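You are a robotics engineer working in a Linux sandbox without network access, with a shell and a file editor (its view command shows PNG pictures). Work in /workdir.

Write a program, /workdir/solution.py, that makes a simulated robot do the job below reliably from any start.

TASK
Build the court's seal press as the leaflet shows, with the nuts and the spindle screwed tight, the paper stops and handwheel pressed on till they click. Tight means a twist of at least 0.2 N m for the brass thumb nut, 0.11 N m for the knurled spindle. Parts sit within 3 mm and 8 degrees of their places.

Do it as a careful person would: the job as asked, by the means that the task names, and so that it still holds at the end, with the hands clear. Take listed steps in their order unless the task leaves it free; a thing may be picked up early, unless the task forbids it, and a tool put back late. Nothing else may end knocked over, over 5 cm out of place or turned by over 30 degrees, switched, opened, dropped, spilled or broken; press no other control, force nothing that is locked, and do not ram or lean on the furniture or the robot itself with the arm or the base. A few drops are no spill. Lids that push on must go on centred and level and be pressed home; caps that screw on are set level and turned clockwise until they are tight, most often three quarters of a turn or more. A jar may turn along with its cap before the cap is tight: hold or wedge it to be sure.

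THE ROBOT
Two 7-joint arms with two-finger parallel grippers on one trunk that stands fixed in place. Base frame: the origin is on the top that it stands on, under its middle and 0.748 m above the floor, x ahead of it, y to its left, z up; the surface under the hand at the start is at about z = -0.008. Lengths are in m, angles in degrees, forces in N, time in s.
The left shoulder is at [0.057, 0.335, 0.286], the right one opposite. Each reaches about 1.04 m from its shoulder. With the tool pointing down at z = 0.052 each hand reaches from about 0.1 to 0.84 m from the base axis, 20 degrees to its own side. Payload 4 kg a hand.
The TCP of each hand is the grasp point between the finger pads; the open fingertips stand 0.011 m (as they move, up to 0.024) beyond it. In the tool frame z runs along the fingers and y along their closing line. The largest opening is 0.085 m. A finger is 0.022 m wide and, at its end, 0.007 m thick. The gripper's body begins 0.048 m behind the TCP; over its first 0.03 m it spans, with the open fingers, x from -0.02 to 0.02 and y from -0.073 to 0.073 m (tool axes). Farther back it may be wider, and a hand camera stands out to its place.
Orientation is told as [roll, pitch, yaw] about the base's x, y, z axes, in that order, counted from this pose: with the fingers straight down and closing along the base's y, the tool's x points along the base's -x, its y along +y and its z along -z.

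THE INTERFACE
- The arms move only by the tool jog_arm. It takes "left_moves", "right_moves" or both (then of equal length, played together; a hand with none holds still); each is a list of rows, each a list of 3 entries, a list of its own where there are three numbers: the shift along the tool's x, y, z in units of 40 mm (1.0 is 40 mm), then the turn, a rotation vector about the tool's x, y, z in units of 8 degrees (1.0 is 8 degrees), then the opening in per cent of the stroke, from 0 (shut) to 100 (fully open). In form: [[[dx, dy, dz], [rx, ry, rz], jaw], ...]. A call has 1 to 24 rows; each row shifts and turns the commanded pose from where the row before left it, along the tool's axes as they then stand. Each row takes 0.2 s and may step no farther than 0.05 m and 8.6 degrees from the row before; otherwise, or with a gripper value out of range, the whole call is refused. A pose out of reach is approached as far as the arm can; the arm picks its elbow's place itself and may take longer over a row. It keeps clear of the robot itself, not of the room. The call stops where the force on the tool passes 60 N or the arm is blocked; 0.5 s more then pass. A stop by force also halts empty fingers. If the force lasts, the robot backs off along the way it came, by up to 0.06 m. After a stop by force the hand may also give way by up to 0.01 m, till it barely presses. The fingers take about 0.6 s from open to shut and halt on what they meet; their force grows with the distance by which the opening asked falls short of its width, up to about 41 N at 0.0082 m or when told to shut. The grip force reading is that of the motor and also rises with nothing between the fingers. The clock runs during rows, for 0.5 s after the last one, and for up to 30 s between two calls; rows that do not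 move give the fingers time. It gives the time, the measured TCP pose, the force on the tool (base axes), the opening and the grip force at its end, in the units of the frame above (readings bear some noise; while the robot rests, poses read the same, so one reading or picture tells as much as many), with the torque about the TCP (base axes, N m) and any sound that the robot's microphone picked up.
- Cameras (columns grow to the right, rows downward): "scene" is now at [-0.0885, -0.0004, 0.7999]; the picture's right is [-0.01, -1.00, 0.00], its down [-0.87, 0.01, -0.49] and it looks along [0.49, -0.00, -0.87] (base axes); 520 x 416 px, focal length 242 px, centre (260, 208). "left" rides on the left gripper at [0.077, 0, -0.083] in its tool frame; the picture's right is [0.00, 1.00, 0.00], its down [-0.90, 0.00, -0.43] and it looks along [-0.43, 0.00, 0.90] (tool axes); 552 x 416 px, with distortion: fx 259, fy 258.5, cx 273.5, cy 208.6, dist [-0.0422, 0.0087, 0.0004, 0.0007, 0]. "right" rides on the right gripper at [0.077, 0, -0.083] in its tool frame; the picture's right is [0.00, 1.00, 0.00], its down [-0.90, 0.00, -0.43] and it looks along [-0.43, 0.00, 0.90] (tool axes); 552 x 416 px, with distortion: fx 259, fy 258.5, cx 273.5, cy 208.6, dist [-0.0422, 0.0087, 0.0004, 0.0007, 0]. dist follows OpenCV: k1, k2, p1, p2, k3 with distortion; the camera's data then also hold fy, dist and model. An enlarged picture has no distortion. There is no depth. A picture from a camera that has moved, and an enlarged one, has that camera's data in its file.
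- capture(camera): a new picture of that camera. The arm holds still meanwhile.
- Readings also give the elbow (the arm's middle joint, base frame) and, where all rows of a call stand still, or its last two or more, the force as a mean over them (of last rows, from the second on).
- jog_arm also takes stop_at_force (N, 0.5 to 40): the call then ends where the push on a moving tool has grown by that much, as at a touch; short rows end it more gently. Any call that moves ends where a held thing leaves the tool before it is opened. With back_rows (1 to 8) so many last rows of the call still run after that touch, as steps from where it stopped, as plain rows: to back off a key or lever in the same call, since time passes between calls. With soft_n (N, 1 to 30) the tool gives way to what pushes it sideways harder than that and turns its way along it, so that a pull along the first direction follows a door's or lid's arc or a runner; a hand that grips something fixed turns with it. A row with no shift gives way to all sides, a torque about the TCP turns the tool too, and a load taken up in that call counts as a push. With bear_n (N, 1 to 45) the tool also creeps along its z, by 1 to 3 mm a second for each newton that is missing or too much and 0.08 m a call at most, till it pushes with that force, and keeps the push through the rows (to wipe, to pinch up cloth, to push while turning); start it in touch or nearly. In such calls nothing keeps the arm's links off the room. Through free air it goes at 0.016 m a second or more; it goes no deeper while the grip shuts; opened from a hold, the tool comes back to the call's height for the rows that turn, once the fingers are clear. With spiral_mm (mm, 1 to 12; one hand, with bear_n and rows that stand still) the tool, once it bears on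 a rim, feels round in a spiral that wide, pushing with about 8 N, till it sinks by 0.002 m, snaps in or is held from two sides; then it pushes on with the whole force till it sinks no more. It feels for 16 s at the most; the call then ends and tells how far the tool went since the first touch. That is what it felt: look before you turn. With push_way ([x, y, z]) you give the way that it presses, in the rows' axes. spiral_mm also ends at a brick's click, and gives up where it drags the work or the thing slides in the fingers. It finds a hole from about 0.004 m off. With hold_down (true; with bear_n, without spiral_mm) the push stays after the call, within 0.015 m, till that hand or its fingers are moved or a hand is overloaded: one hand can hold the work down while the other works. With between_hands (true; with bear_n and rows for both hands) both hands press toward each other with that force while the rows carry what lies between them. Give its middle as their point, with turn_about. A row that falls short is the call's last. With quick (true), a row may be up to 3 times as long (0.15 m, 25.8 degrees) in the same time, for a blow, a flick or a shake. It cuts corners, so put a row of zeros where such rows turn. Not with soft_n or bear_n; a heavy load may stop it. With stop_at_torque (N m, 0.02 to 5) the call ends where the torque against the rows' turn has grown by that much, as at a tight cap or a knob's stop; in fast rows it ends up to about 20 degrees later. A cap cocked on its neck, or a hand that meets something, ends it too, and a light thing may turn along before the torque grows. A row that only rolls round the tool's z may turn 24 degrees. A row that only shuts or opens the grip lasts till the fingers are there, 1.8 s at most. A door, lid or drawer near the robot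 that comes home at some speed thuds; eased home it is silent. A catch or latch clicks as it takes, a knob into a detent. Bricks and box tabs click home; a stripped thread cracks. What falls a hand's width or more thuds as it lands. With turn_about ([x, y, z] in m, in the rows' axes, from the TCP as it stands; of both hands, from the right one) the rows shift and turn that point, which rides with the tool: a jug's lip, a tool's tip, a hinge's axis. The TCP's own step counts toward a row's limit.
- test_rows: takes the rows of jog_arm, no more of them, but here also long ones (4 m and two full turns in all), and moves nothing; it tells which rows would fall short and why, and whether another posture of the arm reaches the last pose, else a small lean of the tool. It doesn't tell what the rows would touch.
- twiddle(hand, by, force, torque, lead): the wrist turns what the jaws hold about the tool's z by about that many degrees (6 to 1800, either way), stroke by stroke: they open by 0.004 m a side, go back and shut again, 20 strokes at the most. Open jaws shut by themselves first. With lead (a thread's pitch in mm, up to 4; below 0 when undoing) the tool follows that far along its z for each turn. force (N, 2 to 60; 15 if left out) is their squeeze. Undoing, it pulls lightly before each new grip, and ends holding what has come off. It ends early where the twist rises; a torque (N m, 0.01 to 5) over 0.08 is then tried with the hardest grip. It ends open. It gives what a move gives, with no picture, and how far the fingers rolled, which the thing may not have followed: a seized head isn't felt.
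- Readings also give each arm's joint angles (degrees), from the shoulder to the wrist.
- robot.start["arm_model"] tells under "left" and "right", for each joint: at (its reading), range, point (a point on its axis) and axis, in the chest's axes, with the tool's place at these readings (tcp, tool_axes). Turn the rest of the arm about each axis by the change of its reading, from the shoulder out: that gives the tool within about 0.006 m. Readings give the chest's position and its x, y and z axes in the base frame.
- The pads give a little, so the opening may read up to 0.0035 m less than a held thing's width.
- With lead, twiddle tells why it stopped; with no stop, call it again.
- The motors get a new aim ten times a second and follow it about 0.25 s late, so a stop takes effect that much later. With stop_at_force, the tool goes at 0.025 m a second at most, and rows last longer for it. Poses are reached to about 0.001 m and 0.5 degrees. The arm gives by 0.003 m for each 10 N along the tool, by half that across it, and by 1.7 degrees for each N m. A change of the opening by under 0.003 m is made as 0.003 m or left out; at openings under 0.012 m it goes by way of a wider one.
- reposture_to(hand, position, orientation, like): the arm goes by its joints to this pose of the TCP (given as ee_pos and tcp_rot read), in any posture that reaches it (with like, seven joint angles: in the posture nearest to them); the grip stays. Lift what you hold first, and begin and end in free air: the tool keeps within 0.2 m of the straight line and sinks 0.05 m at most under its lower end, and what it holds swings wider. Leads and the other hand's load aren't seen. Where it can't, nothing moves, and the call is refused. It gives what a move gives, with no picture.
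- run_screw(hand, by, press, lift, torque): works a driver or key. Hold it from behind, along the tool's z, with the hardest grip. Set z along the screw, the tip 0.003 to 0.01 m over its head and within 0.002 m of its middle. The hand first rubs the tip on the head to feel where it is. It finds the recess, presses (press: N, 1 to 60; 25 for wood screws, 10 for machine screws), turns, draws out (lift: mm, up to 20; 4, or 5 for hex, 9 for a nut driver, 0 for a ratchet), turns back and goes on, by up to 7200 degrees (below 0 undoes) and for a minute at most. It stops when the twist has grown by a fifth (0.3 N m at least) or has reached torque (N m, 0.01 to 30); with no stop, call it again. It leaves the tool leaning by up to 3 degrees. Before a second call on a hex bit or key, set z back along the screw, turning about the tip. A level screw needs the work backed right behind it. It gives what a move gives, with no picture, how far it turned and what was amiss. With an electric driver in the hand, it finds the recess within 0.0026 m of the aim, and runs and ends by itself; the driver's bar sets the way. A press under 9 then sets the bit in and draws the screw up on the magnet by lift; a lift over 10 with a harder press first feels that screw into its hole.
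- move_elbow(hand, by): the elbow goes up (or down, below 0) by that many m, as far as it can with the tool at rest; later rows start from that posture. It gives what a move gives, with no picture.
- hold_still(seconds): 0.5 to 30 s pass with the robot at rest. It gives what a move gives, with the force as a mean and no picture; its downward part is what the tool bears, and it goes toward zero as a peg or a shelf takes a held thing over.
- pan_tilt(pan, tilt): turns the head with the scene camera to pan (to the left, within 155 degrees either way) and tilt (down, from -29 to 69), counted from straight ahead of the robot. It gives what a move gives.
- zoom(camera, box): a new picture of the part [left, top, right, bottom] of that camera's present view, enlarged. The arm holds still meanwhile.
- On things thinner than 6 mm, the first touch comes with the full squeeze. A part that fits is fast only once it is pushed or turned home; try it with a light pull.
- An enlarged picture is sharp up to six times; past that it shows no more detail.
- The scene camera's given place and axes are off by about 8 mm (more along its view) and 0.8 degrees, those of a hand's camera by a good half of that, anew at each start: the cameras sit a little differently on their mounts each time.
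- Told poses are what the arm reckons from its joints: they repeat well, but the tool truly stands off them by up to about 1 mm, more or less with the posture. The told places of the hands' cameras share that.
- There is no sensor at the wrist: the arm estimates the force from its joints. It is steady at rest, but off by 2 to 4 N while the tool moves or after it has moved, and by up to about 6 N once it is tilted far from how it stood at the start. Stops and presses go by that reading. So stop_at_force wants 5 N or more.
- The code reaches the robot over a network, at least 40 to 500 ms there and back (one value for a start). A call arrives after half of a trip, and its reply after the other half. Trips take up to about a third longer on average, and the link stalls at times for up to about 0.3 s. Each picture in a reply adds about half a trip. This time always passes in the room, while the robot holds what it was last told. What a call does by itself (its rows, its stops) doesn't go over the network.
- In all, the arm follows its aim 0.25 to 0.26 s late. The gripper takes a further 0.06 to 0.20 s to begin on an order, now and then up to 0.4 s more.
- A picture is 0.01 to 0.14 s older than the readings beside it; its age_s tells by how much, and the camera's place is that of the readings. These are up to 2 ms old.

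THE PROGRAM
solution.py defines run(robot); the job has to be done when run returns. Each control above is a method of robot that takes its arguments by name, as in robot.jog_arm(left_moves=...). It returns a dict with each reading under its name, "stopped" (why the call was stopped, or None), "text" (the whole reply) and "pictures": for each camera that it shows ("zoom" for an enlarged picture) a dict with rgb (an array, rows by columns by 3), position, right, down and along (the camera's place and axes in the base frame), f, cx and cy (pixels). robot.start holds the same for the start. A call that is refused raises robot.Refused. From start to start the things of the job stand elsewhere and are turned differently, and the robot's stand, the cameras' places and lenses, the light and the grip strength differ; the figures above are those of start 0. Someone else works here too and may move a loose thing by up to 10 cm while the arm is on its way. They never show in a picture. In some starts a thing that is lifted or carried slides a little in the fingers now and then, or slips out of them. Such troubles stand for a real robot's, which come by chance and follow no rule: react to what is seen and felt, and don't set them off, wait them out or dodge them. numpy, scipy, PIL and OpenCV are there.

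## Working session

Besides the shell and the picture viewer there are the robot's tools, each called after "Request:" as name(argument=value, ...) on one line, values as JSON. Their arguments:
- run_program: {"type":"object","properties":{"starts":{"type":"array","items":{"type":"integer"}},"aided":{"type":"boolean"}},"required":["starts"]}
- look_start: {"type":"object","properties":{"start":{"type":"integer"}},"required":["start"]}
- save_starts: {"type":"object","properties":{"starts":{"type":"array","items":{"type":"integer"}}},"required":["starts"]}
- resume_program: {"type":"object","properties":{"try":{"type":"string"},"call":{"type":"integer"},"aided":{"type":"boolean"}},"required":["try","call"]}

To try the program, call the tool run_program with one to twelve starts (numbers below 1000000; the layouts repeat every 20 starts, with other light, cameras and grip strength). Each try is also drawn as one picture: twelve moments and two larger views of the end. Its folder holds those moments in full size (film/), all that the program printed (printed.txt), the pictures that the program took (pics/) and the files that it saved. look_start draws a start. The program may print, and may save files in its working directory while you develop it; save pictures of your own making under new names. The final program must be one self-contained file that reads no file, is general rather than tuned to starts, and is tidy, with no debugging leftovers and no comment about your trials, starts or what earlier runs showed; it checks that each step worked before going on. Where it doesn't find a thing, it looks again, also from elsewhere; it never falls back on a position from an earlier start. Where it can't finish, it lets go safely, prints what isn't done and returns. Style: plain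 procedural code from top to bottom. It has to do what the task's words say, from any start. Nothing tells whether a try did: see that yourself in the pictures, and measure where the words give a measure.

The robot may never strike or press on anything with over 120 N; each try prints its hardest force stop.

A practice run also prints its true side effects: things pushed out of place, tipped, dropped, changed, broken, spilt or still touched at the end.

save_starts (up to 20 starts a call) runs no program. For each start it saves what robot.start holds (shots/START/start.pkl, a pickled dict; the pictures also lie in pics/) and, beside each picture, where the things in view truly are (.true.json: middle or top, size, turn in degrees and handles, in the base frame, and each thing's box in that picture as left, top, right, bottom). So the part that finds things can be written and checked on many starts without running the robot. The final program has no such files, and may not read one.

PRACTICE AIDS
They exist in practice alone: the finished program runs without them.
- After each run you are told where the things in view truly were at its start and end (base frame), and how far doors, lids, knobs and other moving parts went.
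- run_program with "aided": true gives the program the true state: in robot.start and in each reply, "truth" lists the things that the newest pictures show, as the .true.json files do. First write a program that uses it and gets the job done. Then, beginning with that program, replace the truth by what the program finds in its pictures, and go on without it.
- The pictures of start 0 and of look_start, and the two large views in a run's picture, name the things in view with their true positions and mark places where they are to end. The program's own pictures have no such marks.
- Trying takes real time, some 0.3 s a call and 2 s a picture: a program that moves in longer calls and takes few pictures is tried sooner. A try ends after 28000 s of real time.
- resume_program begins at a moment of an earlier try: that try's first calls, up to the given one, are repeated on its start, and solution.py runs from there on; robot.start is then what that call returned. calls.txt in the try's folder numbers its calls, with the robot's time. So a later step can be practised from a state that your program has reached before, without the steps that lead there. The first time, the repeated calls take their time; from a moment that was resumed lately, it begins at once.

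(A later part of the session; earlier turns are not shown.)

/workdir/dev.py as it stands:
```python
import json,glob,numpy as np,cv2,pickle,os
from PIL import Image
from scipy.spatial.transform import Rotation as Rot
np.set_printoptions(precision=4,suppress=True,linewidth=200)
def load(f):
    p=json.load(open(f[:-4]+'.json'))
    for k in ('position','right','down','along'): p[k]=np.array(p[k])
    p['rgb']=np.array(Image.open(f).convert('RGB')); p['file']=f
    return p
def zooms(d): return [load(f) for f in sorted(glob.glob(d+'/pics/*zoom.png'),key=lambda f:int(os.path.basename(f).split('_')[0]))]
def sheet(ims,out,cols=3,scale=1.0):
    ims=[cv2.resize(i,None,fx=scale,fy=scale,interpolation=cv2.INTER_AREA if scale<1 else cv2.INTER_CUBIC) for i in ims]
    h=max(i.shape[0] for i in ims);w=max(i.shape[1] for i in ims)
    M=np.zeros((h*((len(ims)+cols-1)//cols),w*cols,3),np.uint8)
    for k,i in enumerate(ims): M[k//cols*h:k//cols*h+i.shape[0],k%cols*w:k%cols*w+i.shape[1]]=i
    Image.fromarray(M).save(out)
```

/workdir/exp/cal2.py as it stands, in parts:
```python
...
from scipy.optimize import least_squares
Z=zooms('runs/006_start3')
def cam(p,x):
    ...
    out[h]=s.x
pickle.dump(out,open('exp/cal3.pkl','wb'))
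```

Request:
run_program(starts=[3])

```text
start 3: the program ran to its end; ended at 105 s after 77 calls; force stops 0; side effects: none; picture: runs/008_start3/film.png
truly, at the start (base frame, m): red counter die middle [0.381, 0.006, 0.007], turned 15.0 degrees; brass seal die middle [0.215, -0.136, 0.024], turned -89.0 degrees; steel guide bar middle [0.377, 0.218, 0.013], turned -89.0 degrees; green bridge middle [0.386, -0.162, 0.017], turned -89.0 degrees; long black pillar middle [0.328, 0.288, 0.019], turned 75.0 degrees; short brass pillar middle [0.27, 0.189, 0.013], turned 89.0 degrees; long black pillar middle [0.391, -0.286, 0.019], turned 140.0 degrees; short brass pillar middle [0.185, -0.293, 0.013], turned -34.0 degrees; brass thumb nut middle [0.25, 0.345, 0.008], turned -177.0 degrees; white paper stop middle [0.268, 0.308, 0.008], turned -71.0 degrees; brass thumb nut middle [0.275, -0.294, 0.008], turned 40.0 degrees; white paper stop middle [0.338, -0.205, 0.008], turned 56.0 degrees; knurled spindle middle [0.326, 0.135, 0.014], turned -64.0 degrees; black handwheel middle [0.3, -0.119, 0.009], turned -89.0 degrees; seal press leaflet middle [0.531, 0.032, 0.124], turned -89.0 degrees; seal press base middle [0.276, 0.026, 0.055], turned -89.0 degrees
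truly, at the end (base frame, m): red counter die middle [0.381, 0.006, 0.007], turned 15.0 degrees; brass seal die middle [0.215, -0.136, 0.024], turned -89.0 degrees; steel guide bar middle [0.377, 0.218, 0.013], turned -89.0 degrees; green bridge middle [0.386, -0.162, 0.017], turned -89.0 degrees; long black pillar middle [0.328, 0.288, 0.019], turned 75.0 degrees; short brass pillar middle [0.27, 0.189, 0.013], turned 89.0 degrees; long black pillar middle [0.391, -0.286, 0.019], turned 140.0 degrees; short brass pillar middle [0.185, -0.293, 0.013], turned -34.0 degrees; brass thumb nut middle [0.25, 0.345, 0.008], turned -177.0 degrees; white paper stop middle [0.268, 0.308, 0.008], turned -71.0 degrees; brass thumb nut middle [0.275, -0.294, 0.008], turned 40.0 degrees; white paper stop middle [0.338, -0.205, 0.008], turned 56.0 degrees; knurled spindle middle [0.326, 0.135, 0.014], turned -64.0 degrees; black handwheel middle [0.3, -0.119, 0.009], turned -89.0 degrees; seal press base middle [0.276, 0.026, 0.055], turned -89.0 degrees; seal press board middle [0.291, 0.026, 0.009], turned -89.0 degrees
home t 2.6 [0.33, 0.4003, 0.3003] [0.1, 0.0, 90.2] F [0.7, -0.9, -1.7] M [0.04, -0.19, -0.07] open 0.0852 0.1 [-26.5, -2.4, -11.2, 110.2, -0.4, 72.3, 105.3]
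```

```bash
cd /workdir && cat runs/008_start3/out.txt | tr -s ' '
```

```text
 d=[0.2 0. 0. ] n=1 err=[0.9 0.5 0. ] rot=[-0.1, -0.2, -0.1] F=[-1.2, 0.2, -0.2]
 d=[0.2 0. 0. ] n=1 err=[0.6 0.4 0. ] rot=[-0.1, -0.2, -0.1] F=[-1.2, 0.2, -0.2]
 d=[0.2 0. 0. ] n=1 err=[0.4 0.4 0. ] rot=[-0.1, -0.2, -0.1] F=[-1.3, 0.2, -0.1]
 d=[0.2 0. 0. ] n=1 err=[0.2 0.4 0. ] rot=[-0.1, -0.2, -0.1] F=[-1.3, 0.2, -0.2]
 d=[0.2 0. 0. ] n=1 err=[0. 0.4 0. ] rot=[-0.1, -0.2, -0.1] F=[-1.3, 0.2, -0.3]
 d=[0.2 0. 0. ] n=1 err=[ 1. 0.5 -0.2] rot=[-0.1, -0.2, -0.1] F=[-1.7, -0.4, 0.8]
 d=[0.2 0. 0. ] n=1 err=[ 0.7 0.4 -0.3] rot=[-0.1, -0.2, -0.1] F=[-1.7, -0.5, 0.8]
 d=[0.2 0. 0. ] n=1 err=[ 0.5 0.4 -0.2] rot=[-0.1, -0.2, -0.1] F=[-1.7, -0.4, 0.8]
 d=[0.2 0. 0. ] n=1 err=[ 0.2 0.4 -0.3] rot=[-0.1, -0.2, -0.1] F=[-1.8, -0.5, 0.8]
 d=[0.2 0. 0. ] n=1 err=[ 0. 0.4 -0.3] rot=[-0.1, -0.2, -0.1] F=[-1.8, -0.4, 0.8]
 d=[-0.2 0. 0. ] n=1 err=[ 0.3 0.4 -0.3] rot=[-0.1, -0.2, -0.1] F=[-1.8, -0.4, 0.8]
 d=[-0.2 0. 0. ] n=1 err=[ 0.5 0.4 -0.3] rot=[-0.1, -0.2, -0.1] F=[-1.7, -0.4, 0.9]
 d=[-0.2 0. 0. ] n=1 err=[ 0.7 0.4 -0.3] rot=[-0.1, -0.2, -0.1] F=[-1.8, -0.5, 0.7]
 d=[-0.2 0. 0. ] n=1 err=[ 0.9 0.4 -0.3] rot=[-0.1, -0.2, -0.1] F=[-1.7, -0.4, 0.8]
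 d=[-0.2 0. 0. ] n=1 err=[ 1.1 0.4 -0.3] rot=[-0.1, -0.2, -0.1] F=[-1.7, -0.5, 0.8]
 d=[-0.2 0. 0. ] n=1 err=[ 0.2 0.1 -0.1] rot=[-0.1, -0.2, -0.1] F=[-2.0, 1.0, -0.2]
 d=[-0.2 0. 0. ] n=1 err=[ 0.6 0.2 -0.1] rot=[-0.1, -0.2, -0.1] F=[-1.9, 1.0, -0.3]
 d=[-0.2 0. 0. ] n=1 err=[ 0.8 0.2 -0.1] rot=[-0.1, -0.2, -0.1] F=[-2.0, 1.0, -0.3]
 d=[0. 0.5 0. ] n=1 err=[ 0.8 -0.3 -0.1] rot=[-0.1, -0.2, -0.1] F=[-2.0, 1.1, -0.3]
 d=[0. 0.5 0. ] n=1 err=[ 0.5 0.3 -0.3] rot=[-0.1, -0.2, -0.1] F=[-0.9, 0.4, -0.7]
 d=[0. 0.5 0. ] n=1 err=[ 0.4 -0.3 -0.3] rot=[-0.1, -0.2, -0.1] F=[-0.9, 0.3, -0.6]
 d=[0. 0.5 0. ] n=1 err=[ 0.5 0.2 -0.1] rot=[-0.1, -0.2, -0.1] F=[-0.2, -0.8, -2.0]
 d=[0. 0.5 0. ] n=1 err=[ 0.5 -0.4 -0.1] rot=[-0.1, -0.2, -0.1] F=[-0.1, -0.8, -2.1]
 d=[0. 0.5 0. ] n=1 err=[ 0. 0.3 -0.3] rot=[-0.1, -0.2, -0.1] F=[-0.7, -1.4, -1.2]
 d=[ 0. -0.5 0. ] n=1 err=[ 0. 0.7 -0.2] rot=[-0.1, -0.2, -0.1] F=[-0.6, -1.4, -1.1]
 d=[ 0. -0.5 0. ] n=1 err=[ 0.5 -0.1 -0.2] rot=[-0.1, -0.2, -0.1] F=[0.3, 1.0, -0.6]
 d=[ 0. -0.5 0. ] n=1 err=[ 0.5 0.5 -0.3] rot=[-0.1, -0.2, -0.1] F=[0.3, 0.9, -0.6]
 d=[ 0. -0.5 0. ] n=1 err=[ 0.5 0.1 -0.3] rot=[-0.1, -0.2, -0.1] F=[0.6, 1.7, -1.0]
 d=[ 0. -0.5 0. ] n=1 err=[ 0.5 0.7 -0.3] rot=[-0.1, -0.2, -0.1] F=[0.6, 1.7, -1.0]
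 d=[ 0. -0.5 0. ] n=1 err=[ 0.6 0.3 -0.3] rot=[-0.1, -0.2, -0.1] F=[-1.0, 1.6, 0.2]
 d=[ 0. 0. -2.] n=1 err=[0.5 0.4 0.5] rot=[-0.1, -0.2, -0.1] F=[-1.1, 0.8, 1.2]
 d=[ 0. 0. -2.] n=1 err=[0.5 0.3 0.5] rot=[-0.1, -0.2, -0.1] F=[-2.5, -0.3, 0.7]
 d=[ 0. 0. -2.] n=1 err=[0.6 0.3 0.2] rot=[0.0, -0.2, -0.1] F=[-0.2, -0.5, 1.3]
 d=[ 0. 0. -2.] n=1 err=[ 0.3 0.3 -0. ] rot=[0.0, -0.2, -0.1] F=[-0.3, -0.2, 0.3]
 d=[ 0. 0. -2.] n=1 err=[0.5 0.2 0.1] rot=[0.0, -0.2, -0.1] F=[-1.5, 1.0, -0.3]
 d=[ 0. 0. -2.] n=1 err=[ 0.6 0.1 -0.2] rot=[-0.1, -0.2, -0.1] F=[-1.6, 2.4, -0.3]
 d=[ 0. 0. -2.] n=1 err=[ 0.5 -0.1 0.2] rot=[-0.1, -0.2, -0.1] F=[-2.3, 1.2, 0.6]
 d=[ 0. 0. -2.] n=1 err=[ 0.6 0. -0. ] rot=[-0.1, -0.2, -0.1] F=[-1.4, 0.4, 1.1]
 d=[ 0. 0. 10.] n=1 err=[-0.1 0.6 0.1] rot=[-0.1, -0.2, -0.2] F=[-0.4, 1.8, -1.3]
still d=[0. 0. 0.] n=2 err=[0.1 0.3 0.1] rot=[-0.1, -0.2, -0.1] F=[-0.6, 1.1, -0.6]
 d=[ 0. 0. -10.] n=5 err=[0.7 0.2 0.2] rot=[-0.1, -0.2, -0.1] F=[-1.7, 0.6, 0.2]
still d=[0. 0. 0.] n=2 err=[0.7 0.2 0.3] rot=[-0.1, -0.2, -0.1] F=[-1.7, 0.7, 0.2]
 d=[ 0. 0. 10.] n=1 err=[0.3 0.2 0.3] rot=[-0.1, -0.2, -0.2] F=[-0.4, 1.4, -1.2]
still d=[0. 0. 0.] n=2 err=[ 0.3 0.3 -0. ] rot=[-0.1, -0.2, -0.1] F=[-0.5, 1.5, -1.2]
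 d=[ 0. 0. -10.] n=5 err=[ 0.6 -0.1 -0.5] rot=[-0.1, -0.2, -0.1] F=[0.2, 1.2, 0.6]
still d=[0. 0. 0.] n=2 err=[ 0.5 -0.1 -0.2] rot=[-0.1, -0.2, -0.1] F=[0.2, 1.3, 0.5]
 d=[ 0. 0. 10.] n=1 err=[0.3 0.4 0.7] rot=[-0.1, -0.2, -0.2] F=[-2.2, 0.4, -2.1]
still d=[0. 0. 0.] n=2 err=[0.3 0.4 0.4] rot=[-0.1, -0.2, -0.1] F=[-2.2, 0.2, -2.1]
 d=[ 0. 0. -10.] n=5 err=[ 0.6 -0.1 0.2] rot=[-0.1, -0.2, -0.1] F=[-1.1, 2.3, -1.1]
still d=[0. 0. 0.] n=2 err=[0.5 0. 0.3] rot=[-0.1, -0.2, -0.1] F=[-1.3, 2.4, -1.1]
 d=[ 0. 0. 20.] n=1 err=[0.3 0.1 0.3] rot=[-0.1, -0.2, -0.1] F=[-0.2, 1.0, -2.1]
saf d=[ 0. 0. -20.] n=10 err=[0.4 0. 0.6] rot=[-0.1, -0.2, -0.1] F=[0.7, 0.3, 0.6]
still d=[0. 0. 0.] n=2 err=[0.4 0.1 0.8] rot=[-0.1, -0.2, -0.1] F=[0.8, 0.4, 0.5]
 d=[ 0. 0. 20.] n=1 err=[0.9 0.5 0.2] rot=[-0.1, -0.2, -0.1] F=[-0.8, 1.7, -3.3]
saf d=[ 0. 0. -20.] n=10 err=[ 0.9 -0.2 -0.2] rot=[-0.1, -0.2, -0.1] F=[-1.0, 1.4, 0.6]
still d=[0. 0. 0.] n=2 err=[ 0.8 -0.1 -0. ] rot=[-0.1, -0.2, -0.1] F=[-0.9, 1.4, 0.6]
 d=[ 0. 0. 20.] n=1 err=[0.9 0.2 0.8] rot=[-0.1, -0.3, -0.1] F=[-0.5, 0.2, -1.4]
saf d=[ 0. 0. -20.] n=10 err=[ 0.5 0. -0. ] rot=[-0.1, -0.2, -0.1] F=[-1.1, 0.2, -0.8]
still d=[0. 0. 0.] n=2 err=[0.5 0. 0.3] rot=[-0.1, -0.2, -0.1] F=[-1.0, 0.3, -0.9]
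 d=[30. 0. 0.] n=1 err=[ 1.3 0.1 -0.1] rot=[-0.1, 0.0, -0.1] F=[-1.8, 0.4, -1.8]
still d=[0. 0. 0.] n=2 err=[0.9 0.2 0.1] rot=[-0.1, -0.2, -0.1] F=[-1.5, 0.6, -1.9]
still d=[0. 0. 0.] n=10 err=[0.9 0.2 0.1] rot=[-0.1, -0.2, -0.1] F=[-1.6, 0.6, -1.8]
 d=[-30. 0. 0.] n=3 err=[ 0.9 0.2 -0.1] rot=[-0.1, -0.2, -0.1] F=[0.4, 2.1, 0.6]
still d=[0. 0. 0.] n=2 err=[1. 0.5 0.4] rot=[-0.1, -0.2, -0.1] F=[-0.1, 2.1, 0.3]
 d=[30. 0. 0.] n=1 err=[1.1 0.3 0.2] rot=[-0.1, 0.0, -0.1] F=[-1.9, 1.5, 0.5]
still d=[0. 0. 0.] n=2 err=[ 0.9 0.4 -0. ] rot=[-0.1, -0.2, -0.1] F=[-2.0, 0.9, 0.3]
still d=[0. 0. 0.] n=10 err=[ 0.9 0.4 -0. ] rot=[-0.1, -0.2, -0.1] F=[-2.0, 0.9, 0.2]
 d=[-30. 0. 0.] n=3 err=[ 0.5 0.6 -0.2] rot=[-0.1, -0.3, -0.2] F=[0.4, -0.6, -2.1]
still d=[0. 0. 0.] n=2 err=[0.8 0.6 0.2] rot=[-0.1, -0.2, -0.1] F=[0.6, -0.7, -1.5]
 d=[30. 0. 0.] n=1 err=[1.5 0.5 0.1] rot=[-0.1, 0.0, -0.1] F=[-3.8, 0.8, 0.2]
still d=[0. 0. 0.] n=2 err=[0.8 0.7 0.3] rot=[-0.1, -0.2, -0.1] F=[-3.9, 0.6, -0.1]
still d=[0. 0. 0.] n=10 err=[0.8 0.7 0.2] rot=[-0.1, -0.2, -0.1] F=[-3.8, 0.6, -0.1]
 d=[-30. 0. 0.] n=3 err=[ 0.9 0.4 -0.1] rot=[-0.1, -0.3, -0.2] F=[1.9, 0.4, -1.9]
still d=[0. 0. 0.] n=2 err=[ 1.2 0.6 -0.4] rot=[-0.1, -0.2, -0.1] F=[2.0, 0.5, -1.9]
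```

```bash
cd /workdir && python3 - <<'EOF'
from dev import *
Z=zooms('runs/006_start3'); X=pickle.load(open('exp/cal3.pkl','rb'))
def rect(p,h,C,yaw,half,grid=5,n=480):
    x=X[h]; res=2*half/n
    R=Rot.from_matrix(np.array([p['right'],p['down'],p['along']]).T).as_matrix()
    c,R=(p['position']+R@x[:3])*1000, R@Rot.from_rotvec(x[3:6]).as_matrix()
    u,v=np.meshgrid(np.arange(n)*res-half,half-np.arange(n)*res)
    P=np.stack([u,v,0*u],-1)@Rot.from_euler('z',yaw,degrees=True).as_matrix().T+C; q=(P-c)@R
    im=cv2.remap(p['rgb'],(p['cx']-.5+p['f']*q[...,0]/q[...,2]).astype('f4'),(p['cy']-.5+p['f']*q[...,1]/q[...,2]).astype('f4'),cv2.INTER_CUBIC)
    for a in range(-400,400,grid):
        if -half<a<half:
            k=int(round((a+half)/res)); im[::6,k]=(0,0,255); cv2.putText(im,str(a),(k-10,12),0,0.4,(255,255,0))
            k=int(round((half-a)/res)); im[k,::6]=(0,0,255); cv2.putText(im,str(a),(0,k),0,0.4,(255,255,0))
    return im
sheet([rect(Z[2],'left',[276,26.5,17],-88.6,90,20),rect(Z[3],'left',[276,26.5,21],-88.6,40,10),rect(Z[26],'left',[326,135,14],116,28),rect(Z[32],'left',[268,308,7.5],109,18),
rect(Z[28],'left',[377,218,17],-88.6,72,10),rect(Z[66],'right',[386,-162,23],-88.6,72,10),rect(Z[62],'right',[300,-119,13],-88.6,32),rect(Z[64],'right',[215,-136,10],-88.6,32)],'v/a.png',4)
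EOF
```

```text
(no output)
```

View /workdir/v/a.png

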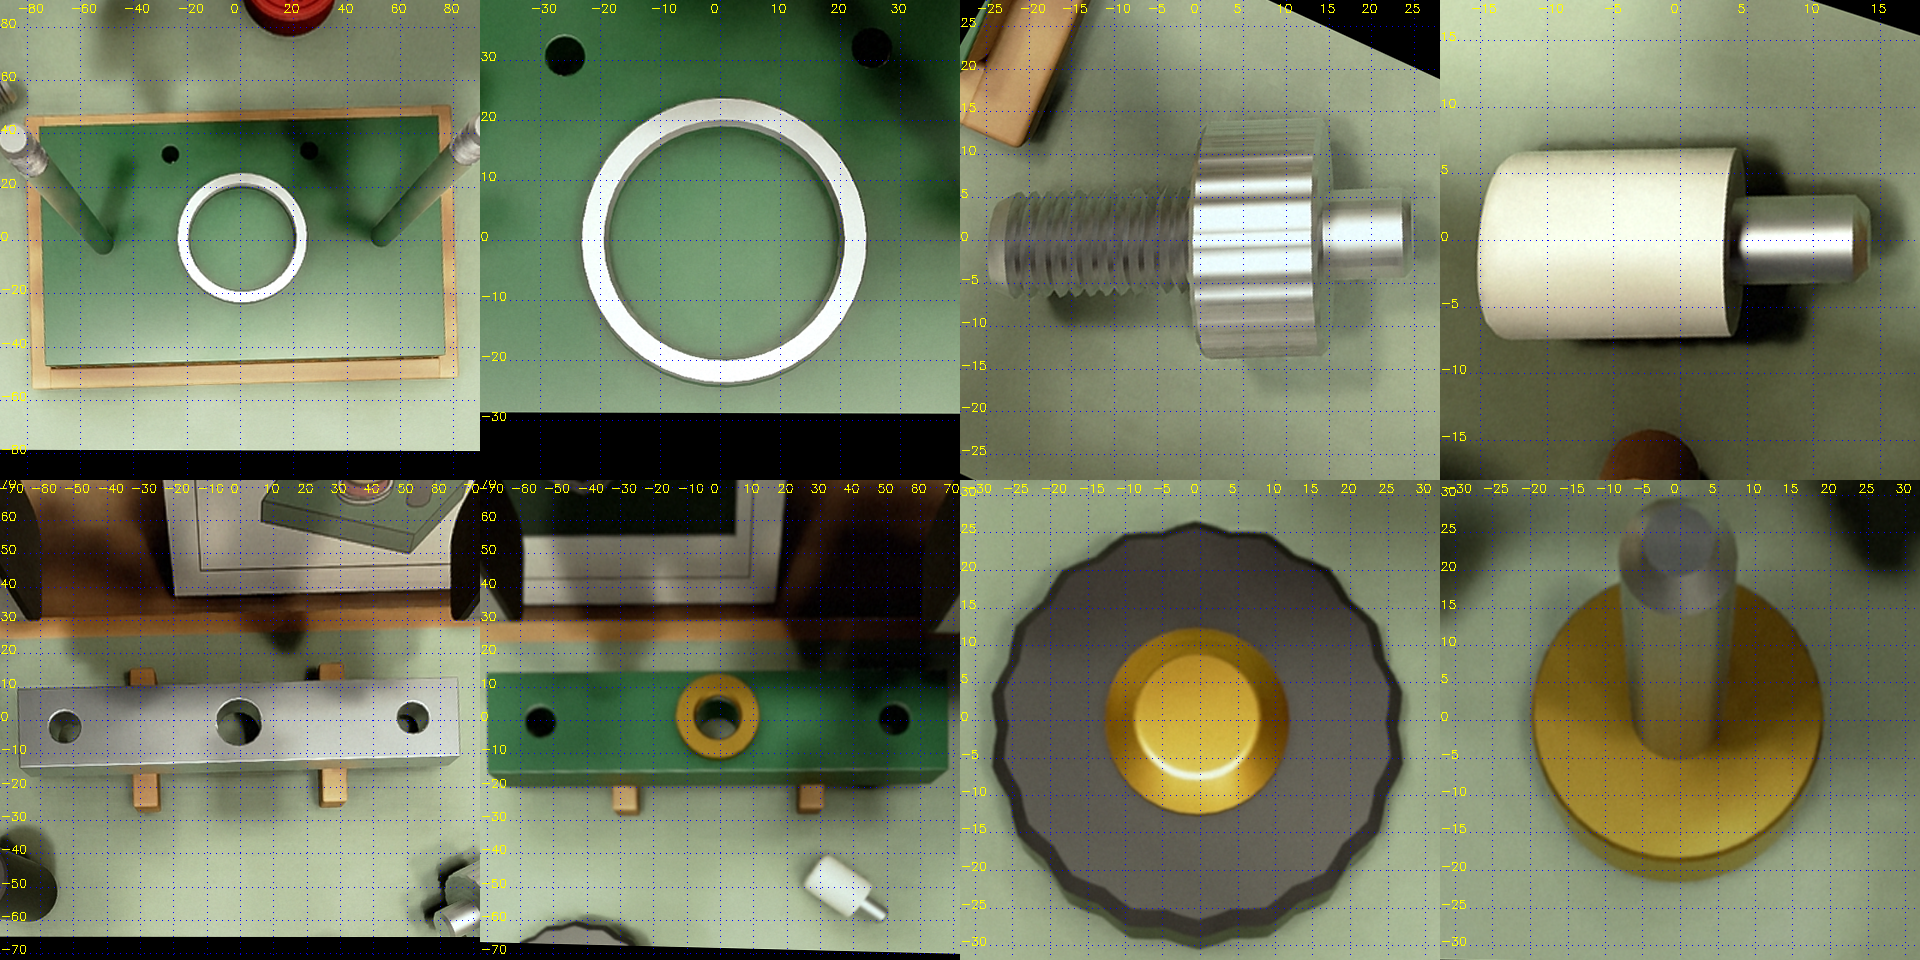

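```bash
cd /workdir && mkdir -p src && cat > src/a_geometry.py <<'EOF'
"""Builds the seal press that the leaflet shows. Lengths are in mm, angles in degrees."""

import cv2
import numpy as np
from scipy.optimize import least_squares
from scipy.spatial.transform import Rotation

HANDS = ("left", "right")
SIDE = {"left": 1, "right": -1}
OTHER = {"left": "right", "right": "left"}
X, Y, Z = np.eye(3)

state = {}


class Failed(Exception):
    """A step did not work out."""


# ---------------------------------------------------------------- poses

def frame(position=(0, 0, 0), axes=np.eye(3)):
    pose = np.eye(4)
    pose[:3, :3] = axes
    pose[:3, 3] = position
    return pose


def shift(x=0, y=0, z=0):
    return frame((x, y, z))


def spin(vector):
    """Rotation matrix of a rotation vector in degrees."""
    return Rotation.from_rotvec(vector, degrees=True).as_matrix()


def turn(axis, angle):
    return frame(axes=spin(axis * angle))


def turn_vector(axes):
    return Rotation.from_matrix(axes).as_rotvec(degrees=True)


def inverse(pose):
    return frame(-pose[:3, :3].T @ pose[:3, 3], pose[:3, :3].T)


def carry(pose, points):
    return np.asarray(points) @ pose[:3, :3].T + pose[:3, 3]


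def nudged(pose, change):
    """The pose shifted, and turned about its own origin, along the outer axes."""
    return frame(pose[:3, 3] + change[:3], spin(change[3:]) @ pose[:3, :3])


def difference(pose, other):
    """The change that nudges other onto pose."""
    return np.r_[pose[:3, 3] - other[:3, 3], turn_vector(pose[:3, :3] @ other[:3, :3].T)]


def length(vectors):
    return np.linalg.norm(vectors, axis=-1)


def unit(vectors):
    return vectors / np.maximum(length(vectors), 1e-9)[..., None]


def wrapped(angle):
    return (angle + 180) % 360 - 180


def heading(vector):
    return np.degrees(np.arctan2(vector[1], vector[0]))


def angle_between(a, b):
    return np.degrees(np.arccos(np.clip(a @ b, -1, 1)))


def lean(pose):
    return angle_between(pose[:3, 2], Z)


def leaning(azimuth, tilt):
    """Axes whose z leans by tilt towards azimuth."""
    return spin(Z * azimuth) @ spin(Y * tilt)


def downward(azimuth, tilt=0):
    """Tool axes with the fingers down and the camera towards azimuth; tilt lifts the camera."""
    return spin(Z * azimuth) @ spin(X * 180) @ spin(Y * tilt)


EOF
cat > src/b_shapes.py <<'EOF'
# ---------------------------------------------------------------- shapes

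def rod(radius, low, high, bevels=(0, 0), at=(0, 0), bores=(), paint=None):
    """An upright cylinder. A bore is (x, y, radius) and shows on both end faces."""
    return {"round": True, "half": np.array([radius, radius, (high - low) / 2]), "bevels": bevels,
            "middle": np.array([*at, (low + high) / 2]), "bores": bores, "paint": paint}


def block(size_x, size_y, low, high, at=(0, 0), bores=(), paint=None):
    return {"round": False, "half": np.array([size_x, size_y, high - low]) / 2,
            "middle": np.array([*at, (low + high) / 2]), "bores": bores, "paint": paint}


def tube(radius, inner, low, high, bevel=0.6, at=(0, 0), paint=None):
    return rod(radius, low, high, (bevel, bevel), at, [(0, 0, inner)], paint)


ROD_X, ROD_TOP, PLATE_TOP = 52, 106.4, 16
HOLE_X, HOLE_Y = 26, 32
BOARD_THICK, REST_TOP = 10, 8

# Each part stands along its z as it does in the press; the origin is the middle of its main body.
SHAPES = {
    "paper stop": [rod(6.5, -9, 9, (0, 1.2), paint="white"), rod(3, -19, -9, (0.9, 0))],
    "counter die": [rod(19, -6, 6, (1, 1), paint="red")],
    "seal die": [rod(19, -5, 5, (0.6, 0.6), paint="brass"), rod(6, 5, 40, (0, 2.2))],
    "black pillar": [tube(9.5, 5, -18, 18, paint="black")],
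    "guide bar": [block(132, 24, -4, 4, bores=[(-ROD_X, 0, 4.8), (0, 0, 6.8), (ROD_X, 0, 4.8)], paint="steel")],
    "brass pillar": [tube(9.5, 5, -12, 12, paint="brass")],
    "bridge": [block(136, 30, -7, 7, bores=[(-ROD_X, 0, 4.7), (ROD_X, 0, 4.7)], paint="green"),
               tube(12, 7, 7, 8, 0, paint="brass")],
    "thumb nut": [tube(12.75, 4.8, -7, 7, paint="brass")],
    "spindle": [rod(12.75, -7, 7, (0.6, 0.6), paint="steel"), rod(5.5, -31, -7, (1, 0), paint="steel"),
                rod(5, 7, 17, (0, 1))],
    "handwheel": [rod(26.4, -6, 6, (1.2, 1.2), paint="black"), rod(12, 6, 9.6, (0, 3.6), paint="brass")],
}

# The press and its board, from the middle of the base's underside: x to the right, y to the leaflet.
PLATE = [block(150, 90, 0, PLATE_TOP, bores=[(-HOLE_X, HOLE_Y, 3.4), (HOLE_X, HOLE_Y, 3.4)]),
         tube(23.8, 19.8, PLATE_TOP, 20, 0)]
RODS = [rod(4, PLATE_TOP, ROD_TOP, (0, 1.2), (s * ROD_X, 0)) for s in (-1, 1)]
BOARD = [block(660, 270, -BOARD_THICK, 0, (0, 15)), block(163, 103, 0, 8)]


EOF
cat > src/c_edges.py <<'EOF'
# ---------------------------------------------------------------- edges of a shape in a picture

def circle(middle, radius, spacing):
    """Points, outward directions and tangents round a level circle."""
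    angles = np.linspace(0, 2 * np.pi, max(12, int(2 * np.pi * radius / spacing)), endpoint=False)
    outward = np.c_[np.cos(angles), np.sin(angles), 0 * angles]
    return middle + radius * outward, outward, np.c_[-outward[:, 1], outward[:, 0], 0 * angles]


def line(start, end, spacing):
    """Points and tangents along a straight edge."""
    count = max(1, int(length(end - start) / spacing))
    shares = (np.arange(count)[:, None] + 0.5) / count
    return start + shares * (end - start), np.tile(unit(end - start), (count, 1))


def solid_edges(solid, eye, spacing):
    """Yields points, tangents and weights of the edges that face the eye; outlines weigh most."""
    middle, half = solid["middle"], solid["half"]

    def weights(points, normal, other_normal):
        facing = [np.sum((eye - points) * n, axis=1) > 0 for n in (normal, other_normal)]
        return (facing[0] ^ facing[1]) + 0.5 * (facing[0] & facing[1])

    if solid["round"]:
        ends = []
        for way, bevel in zip((-Z, Z), solid["bevels"]):
            ends.append(middle + way * (half[2] - bevel))
            points, outward, tangents = circle(ends[-1], half[0], spacing)
            yield points, tangents, weights(points, outward, outward + way if bevel else way)
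            if bevel:
                points, outward, tangents = circle(middle + way * half[2], half[0] - bevel, spacing)
                yield points, tangents, weights(points, outward + way, way)
        towards = (eye - middle) * (1, 1, 0)
        if length(towards) > half[0] and length(ends[1] - ends[0]) > spacing / 2:
            near = half[0] / length(towards)
            for across in (np.cross(Z, unit(towards)), np.cross(unit(towards), Z)):
                flank = half[0] * (near * unit(towards) + np.sqrt(1 - near ** 2) * across)
                points, tangents = line(ends[0] + flank, ends[1] + flank, spacing)
                yield points, tangents, np.ones(len(points))
    else:
        for along, first, second in ((X, Y, Z), (Y, Z, X), (Z, X, Y)):
            for a, b in ((first, second), (first, -second), (-first, second), (-first, -second)):
                points, tangents = line(middle + (a + b - along) * half, middle + (a + b + along) * half, 2 * spacing)
                yield points, tangents, weights(points, a, b)
    for way in (-Z, Z):
        if (eye - middle) @ way > half[2]:
            for x, y, radius in solid["bores"]:
                points, _, tangents = circle(middle + (x, y, 0) + way * half[2], radius, spacing)
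                yield points, tangents, np.full(len(points), 0.6 if solid["round"] else 1.0)


def hidden(points, eye, shape, margin=-0.05):
    """Which points the shape hides from the eye, all in the shape's own frame."""
    rays = eye - points
    rays[np.abs(rays) < 1e-9] = 1e-9
    result = np.zeros(len(points), bool)
    for solid in shape:
        local, half = points - solid["middle"], solid["half"] + margin
        low, high = -half, half
        if solid["round"]:
            low, high = low + Z * solid["bevels"][0], high - Z * solid["bevels"][1]
        first, second = (low - local) / rays, (high - local) / rays
        enter, leave = np.minimum(first, second), np.maximum(first, second)
        if solid["round"]:
            squared = np.sum(rays[:, :2] ** 2, axis=1)
            nearest = -np.sum(rays[:, :2] * local[:, :2], axis=1) / squared
            chord = nearest ** 2 - (np.sum(local[:, :2] ** 2, axis=1) - half[0] ** 2) / squared
            chord = np.sign(chord) * np.sqrt(np.abs(chord))
            enter[:, :2], leave[:, :2] = (nearest - chord)[:, None], (nearest + chord)[:, None]
        result |= np.maximum(enter.max(axis=1), 0) < np.minimum(leave.min(axis=1), 1)
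    return result


def project(view, points):
    local = carry(inverse(view["pose"]), points)
    return view["centre"] + view["f"] * local[..., :2] / np.maximum(local[..., 2:], 1)


def outline(shape, pose, view, spacing, blockers=()):
    """The visible edge points of a shape: places, pixels, normals in the picture and weights."""
    eye = carry(inverse(pose), view["pose"][:3, 3])
    edges = [edge for solid in shape for edge in solid_edges(solid, eye, spacing)]
    points, tangents, weights = (np.concatenate(column) for column in zip(*edges))
    keep = weights > 0
    keep[keep] = ~hidden(points[keep], eye, shape)
    points, tangents, weights = carry(pose, points[keep]), tangents[keep] @ pose[:3, :3].T, weights[keep]
    keep = np.ones(len(points), bool)
    for other, other_pose in blockers:
        back = inverse(other_pose)
        keep &= ~hidden(carry(back, points), carry(back, view["pose"][:3, 3]), other)
    pixels = project(view, points[keep])
    along = unit(project(view, points[keep] + 0.1 * tangents[keep]) - pixels)
    return points[keep], pixels, along[:, ::-1] * (1, -1), weights[keep]


def make_view(picture, camera_pose, blockers=()):
    """A picture made ready for measuring: its camera, and gradients that favour colour over shade."""
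    level = np.log(cv2.GaussianBlur(picture["rgb"].astype(np.float32), (0, 0), 0.8) + 30)
    red, green, blue = cv2.split(level)
    channels = cv2.merge([(red + green + blue) / 3, 2 * (red - green), red + green - 2 * blue])
    return {"pose": camera_pose, "f": picture["f"], "centre": np.array([picture["cx"], picture["cy"]]) - 0.5,
            "rgb": picture["rgb"], "blockers": list(blockers), "size": np.array(picture["rgb"].shape[1::-1]),
            "dx": cv2.Sobel(channels, -1, 1, 0, scale=1 / 8), "dy": cv2.Sobel(channels, -1, 0, 1, scale=1 / 8)}


def inside(view, pixels):
    return np.all((pixels > 2) & (pixels < view["size"] - 3), axis=-1)


def edge_profiles(view, pixels, normals, reach):
    """How much the picture looks like a sharp edge across each normal, in steps of half a pixel."""
    offsets = np.arange(-2 * reach - 6, 2 * reach + 7) / 2
    spots = (pixels[:, None] + normals[:, None] * offsets[:, None]).astype(np.float32)
    dx, dy = (cv2.remap(view[key], spots, None, cv2.INTER_LINEAR) for key in ("dx", "dy"))
    nx, ny = normals.T[:, :, None, None].astype(np.float32)
    strength = np.maximum(length(dx * nx + dy * ny) - length(dy * nx - dx * ny), 0)
    crest = np.maximum(strength[:, 6:-6] - 0.5 * np.minimum(strength[:, :-12], strength[:, 12:]) - 0.004, 0)
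    peak = cv2.dilate(crest, np.ones((1, 9))) + 1e-6
    return offsets[6:-6], (crest / peak) ** 4 * peak / (peak + 0.025)


def fit(shape, pose, views, slack, reach=2.0, prior=None):
    """Draws a shape onto the edges within reach. Slack tells how far each of its six freedoms may stray.

    Gives the pose, the share of the edges that the pictures bear out, and the pose's covariance.
    """
    prior = pose if prior is None else prior
    stiffness = np.diag(1 / np.maximum(np.array(slack, float), 1e-3) ** 2)
    spacing = max(0.8, max(solid["half"].max() for solid in shape) / 60)
    finest = min(length(view["pose"][:3, 3] - pose[:3, 3]) / view["f"] for view in views)
    for blur in (*np.geomspace(max(reach, finest), finest, 5), finest):
        sides = []
        for view in views:
            points, pixels, normals, weights = outline(shape, pose, view, spacing, view["blockers"])
            keep = inside(view, pixels)
            if keep.sum() < 8:
                continue
            points, pixels, normals, weights = points[keep], pixels[keep], normals[keep], weights[keep]
            local = carry(inverse(view["pose"]), points)
            grain = local[:, 2:] / view["f"]
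            ways = np.c_[normals, -np.sum(normals * local[:, :2], axis=1) / local[:, 2]] @ view["pose"][:3, :3].T
            slopes = np.c_[ways, np.radians(np.cross(points - pose[:3, 3], ways))]
            offsets, profiles = edge_profiles(view, pixels, normals, int(3 * blur / grain.mean()) + 3)
            sides.append((slopes, weights, offsets * grain, profiles, np.maximum(blur, grain)))
        if not sides:
            return pose, 0.0, np.linalg.inv(stiffness)
        strayed, change = difference(pose, prior), np.zeros(6)
        for _ in range(4):
            normal, pull, borne, total = stiffness.copy(), -stiffness @ strayed, 0, 0
            for slopes, weights, offsets, profiles, width in sides:
                votes = profiles * np.exp(-0.5 * ((offsets - (slopes @ change)[:, None]) / width) ** 2)
                found = np.sum(votes ** 2 * offsets, axis=1) / (np.sum(votes ** 2, axis=1) + 1e-12)
                trust = weights * votes.max(axis=1)
                normal += slopes.T * (trust / (3 * width[:, 0]) ** 2) @ slopes
                pull += slopes.T @ (trust * found / (3 * width[:, 0]) ** 2)
                borne, total = borne + trust.sum(), total + weights.sum()
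            change = np.linalg.solve(normal, pull)
        pose = nudged(pose, change)
    return pose, borne / total, np.linalg.inv(normal)


EOF
cat >> dev.py <<'EOF'
def source(g,upto='z'):
    for f in sorted(glob.glob('/workdir/src/*.py')):
        if os.path.basename(f)[0]<=upto: exec(compile(open(f).read(),f,'exec'),g)
def told(p):
    T=np.eye(4); T[:3,:3]=Rot.from_matrix(np.array([p['right'],p['down'],p['along']]).T).as_matrix(); T[:3,3]=np.array(p['position'])*1000; return T
def draw(g,view,items,scale=1,text=None,crop=None):
    im=cv2.resize(view['rgb'],None,fx=scale,fy=scale,interpolation=cv2.INTER_CUBIC)
    for k,(shape,pose) in enumerate(items):
        _,px,_,w=g['outline'](shape,pose,view,max(0.8,2.5*np.linalg.norm(view['pose'][:3,3]-pose[:3,3])/view['f']/scale),view['blockers'])
        for p,ww in zip((px+.5)*scale-.5,w):
            if abs(p).max()<1e4: cv2.circle(im,(int(round(p[0]*16)),int(round(p[1]*16))),10,[(255,0,255),(0,80,255),(0,255,255)][k%3],-1,cv2.LINE_AA,4)
    if text: cv2.putText(im,text,(4,16),0,0.5,(0,0,0),3); cv2.putText(im,text,(4,16),0,0.5,(255,255,0),1)
    return im
EOF
cat > exp/cal3.py <<'EOF'
import sys,time; sys.path.insert(0,'/workdir')
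from dev import *
source(globals(),'c')
P=zooms('runs/006_start3'); C=pickle.load(open('exp/cal3.pkl','rb'))
B=frame((276,26.5,1),spin(Z*-88.6)); ims=[]
for h,pics in (('left',P[:24]),('right',P[38:62])):
    M=frame(C[h][:3]*1000,spin(np.degrees(C[h][3:6])))
    for i in range(0,24,2):
        vs=[make_view(p,told(p)@M,[(RODS+BOARD,B)]) for p in pics[i:i+2]]
        t=time.time(); T,s,cov=fit(PLATE,B,vs,[5]*3+[3]*3,2)
        print(h,i//2,difference(T,B).round(2),round(s,2),np.sqrt(np.diag(cov)).round(2),round(time.time()-t,2))
        if i in(0,2): ims+=[draw(globals(),v,[(PLATE,T),(RODS+BOARD,T)]) for v in vs]
sheet(ims[:6],'v/a.png',3,1.1)
EOF
python3 exp/cal3.py
```

```text
left 0 [ 0.18 -0.8  -0.16 -0.2   1.09  1.64] 0.69 [0.11 0.13 0.26 0.35 0.46 0.12] 0.06
left 1 [-0.07 -0.59 -0.18  0.09  0.53  1.56] 0.73 [0.17 0.11 0.36 0.36 0.36 0.17] 0.06
left 2 [-0.35 -0.68 -0.9  -0.07  0.52  1.52] 0.75 [0.2  0.14 0.53 0.47 0.5  0.15] 0.06
left 3 [-0.12 -0.84 -0.19  0.59  0.32  1.37] 0.64 [0.22 0.14 0.39 0.44 0.48 0.18] 0.06
left 4 [ 0.   -0.69 -0.25 -0.34  0.01  1.56] 0.65 [0.27 0.09 0.36 0.27 0.22 0.22] 0.06
left 5 [ 0.   -0.86 -0.   -0.29  0.55  1.57] 0.73 [0.15 0.12 0.34 0.33 0.42 0.15] 0.06
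left 6 [ 0.69 -0.67  0.02 -0.3   0.26  1.56] 0.71 [0.15 0.14 0.32 0.37 0.48 0.15] 0.06
left 7 [ 0.66 -0.89 -0.19 -0.02 -0.01  1.58] 0.68 [0.19 0.12 0.34 0.4  0.51 0.16] 0.06
left 8 [ 0.81 -0.54 -0.17 -0.77 -0.13  1.33] 0.72 [0.19 0.11 0.41 0.39 0.34 0.2 ] 0.06
left 9 [ 0.84 -0.66 -0.31  0.29  0.07  1.53] 0.72 [0.27 0.11 0.39 0.35 0.35 0.19] 0.06
left 10 [ 0.7  -0.53  0.02  0.09 -0.18  1.57] 0.74 [0.16 0.13 0.32 0.35 0.47 0.14] 0.06
left 11 [ 0.38 -1.05 -0.42 -0.13  0.46  1.61] 0.73 [0.14 0.15 0.34 0.42 0.54 0.12] 0.06
right 0 [-0.31  1.04  4.13  0.38  0.35  0.5 ] 0.7 [0.12 0.15 0.29 0.37 0.49 0.13] 0.06
right 1 [-1.82 -0.58  4.3   0.08  0.74  0.45] 0.68 [0.18 0.11 0.38 0.37 0.36 0.18] 0.06
right 2 [-1.65 -0.49  3.7   0.08  0.56  0.44] 0.71 [0.2  0.14 0.54 0.47 0.48 0.15] 0.06
right 3 [ 0.58 -0.61  4.72  0.04  0.16  0.44] 0.59 [0.22 0.14 0.41 0.44 0.5  0.18] 0.06
right 4 [-1.92 -0.69  2.57 -0.03  0.99  0.48] 0.6 [0.3  0.09 0.38 0.27 0.24 0.23] 0.06
right 5 [-1.47  0.6   4.59  0.65  1.68  0.5 ] 0.64 [0.17 0.14 0.38 0.38 0.45 0.17] 0.06
right 6 [ 0.74  0.37  4.59  0.17 -0.13  0.43] 0.73 [0.16 0.14 0.33 0.38 0.48 0.15] 0.06
right 7 [ 0.81 -0.52  4.39 -0.16  0.33  0.51] 0.64 [0.2  0.13 0.36 0.41 0.52 0.16] 0.06
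right 8 [-1.13 -0.37  4.07 -0.16  0.42  0.4 ] 0.69 [0.2  0.12 0.43 0.42 0.36 0.2 ] 0.06
right 9 [ 1.99 -0.6   3.86  0.07  0.33  0.47] 0.67 [0.29 0.12 0.4  0.35 0.37 0.19] 0.06
right 10 [ 0.65 -1.58  3.96 -0.47  0.62  0.46] 0.66 [0.16 0.14 0.34 0.38 0.49 0.15] 0.06
right 11 [-0.25  0.92  4.09  0.38  0.25  0.48] 0.72 [0.15 0.17 0.38 0.44 0.57 0.13] 0.06
```

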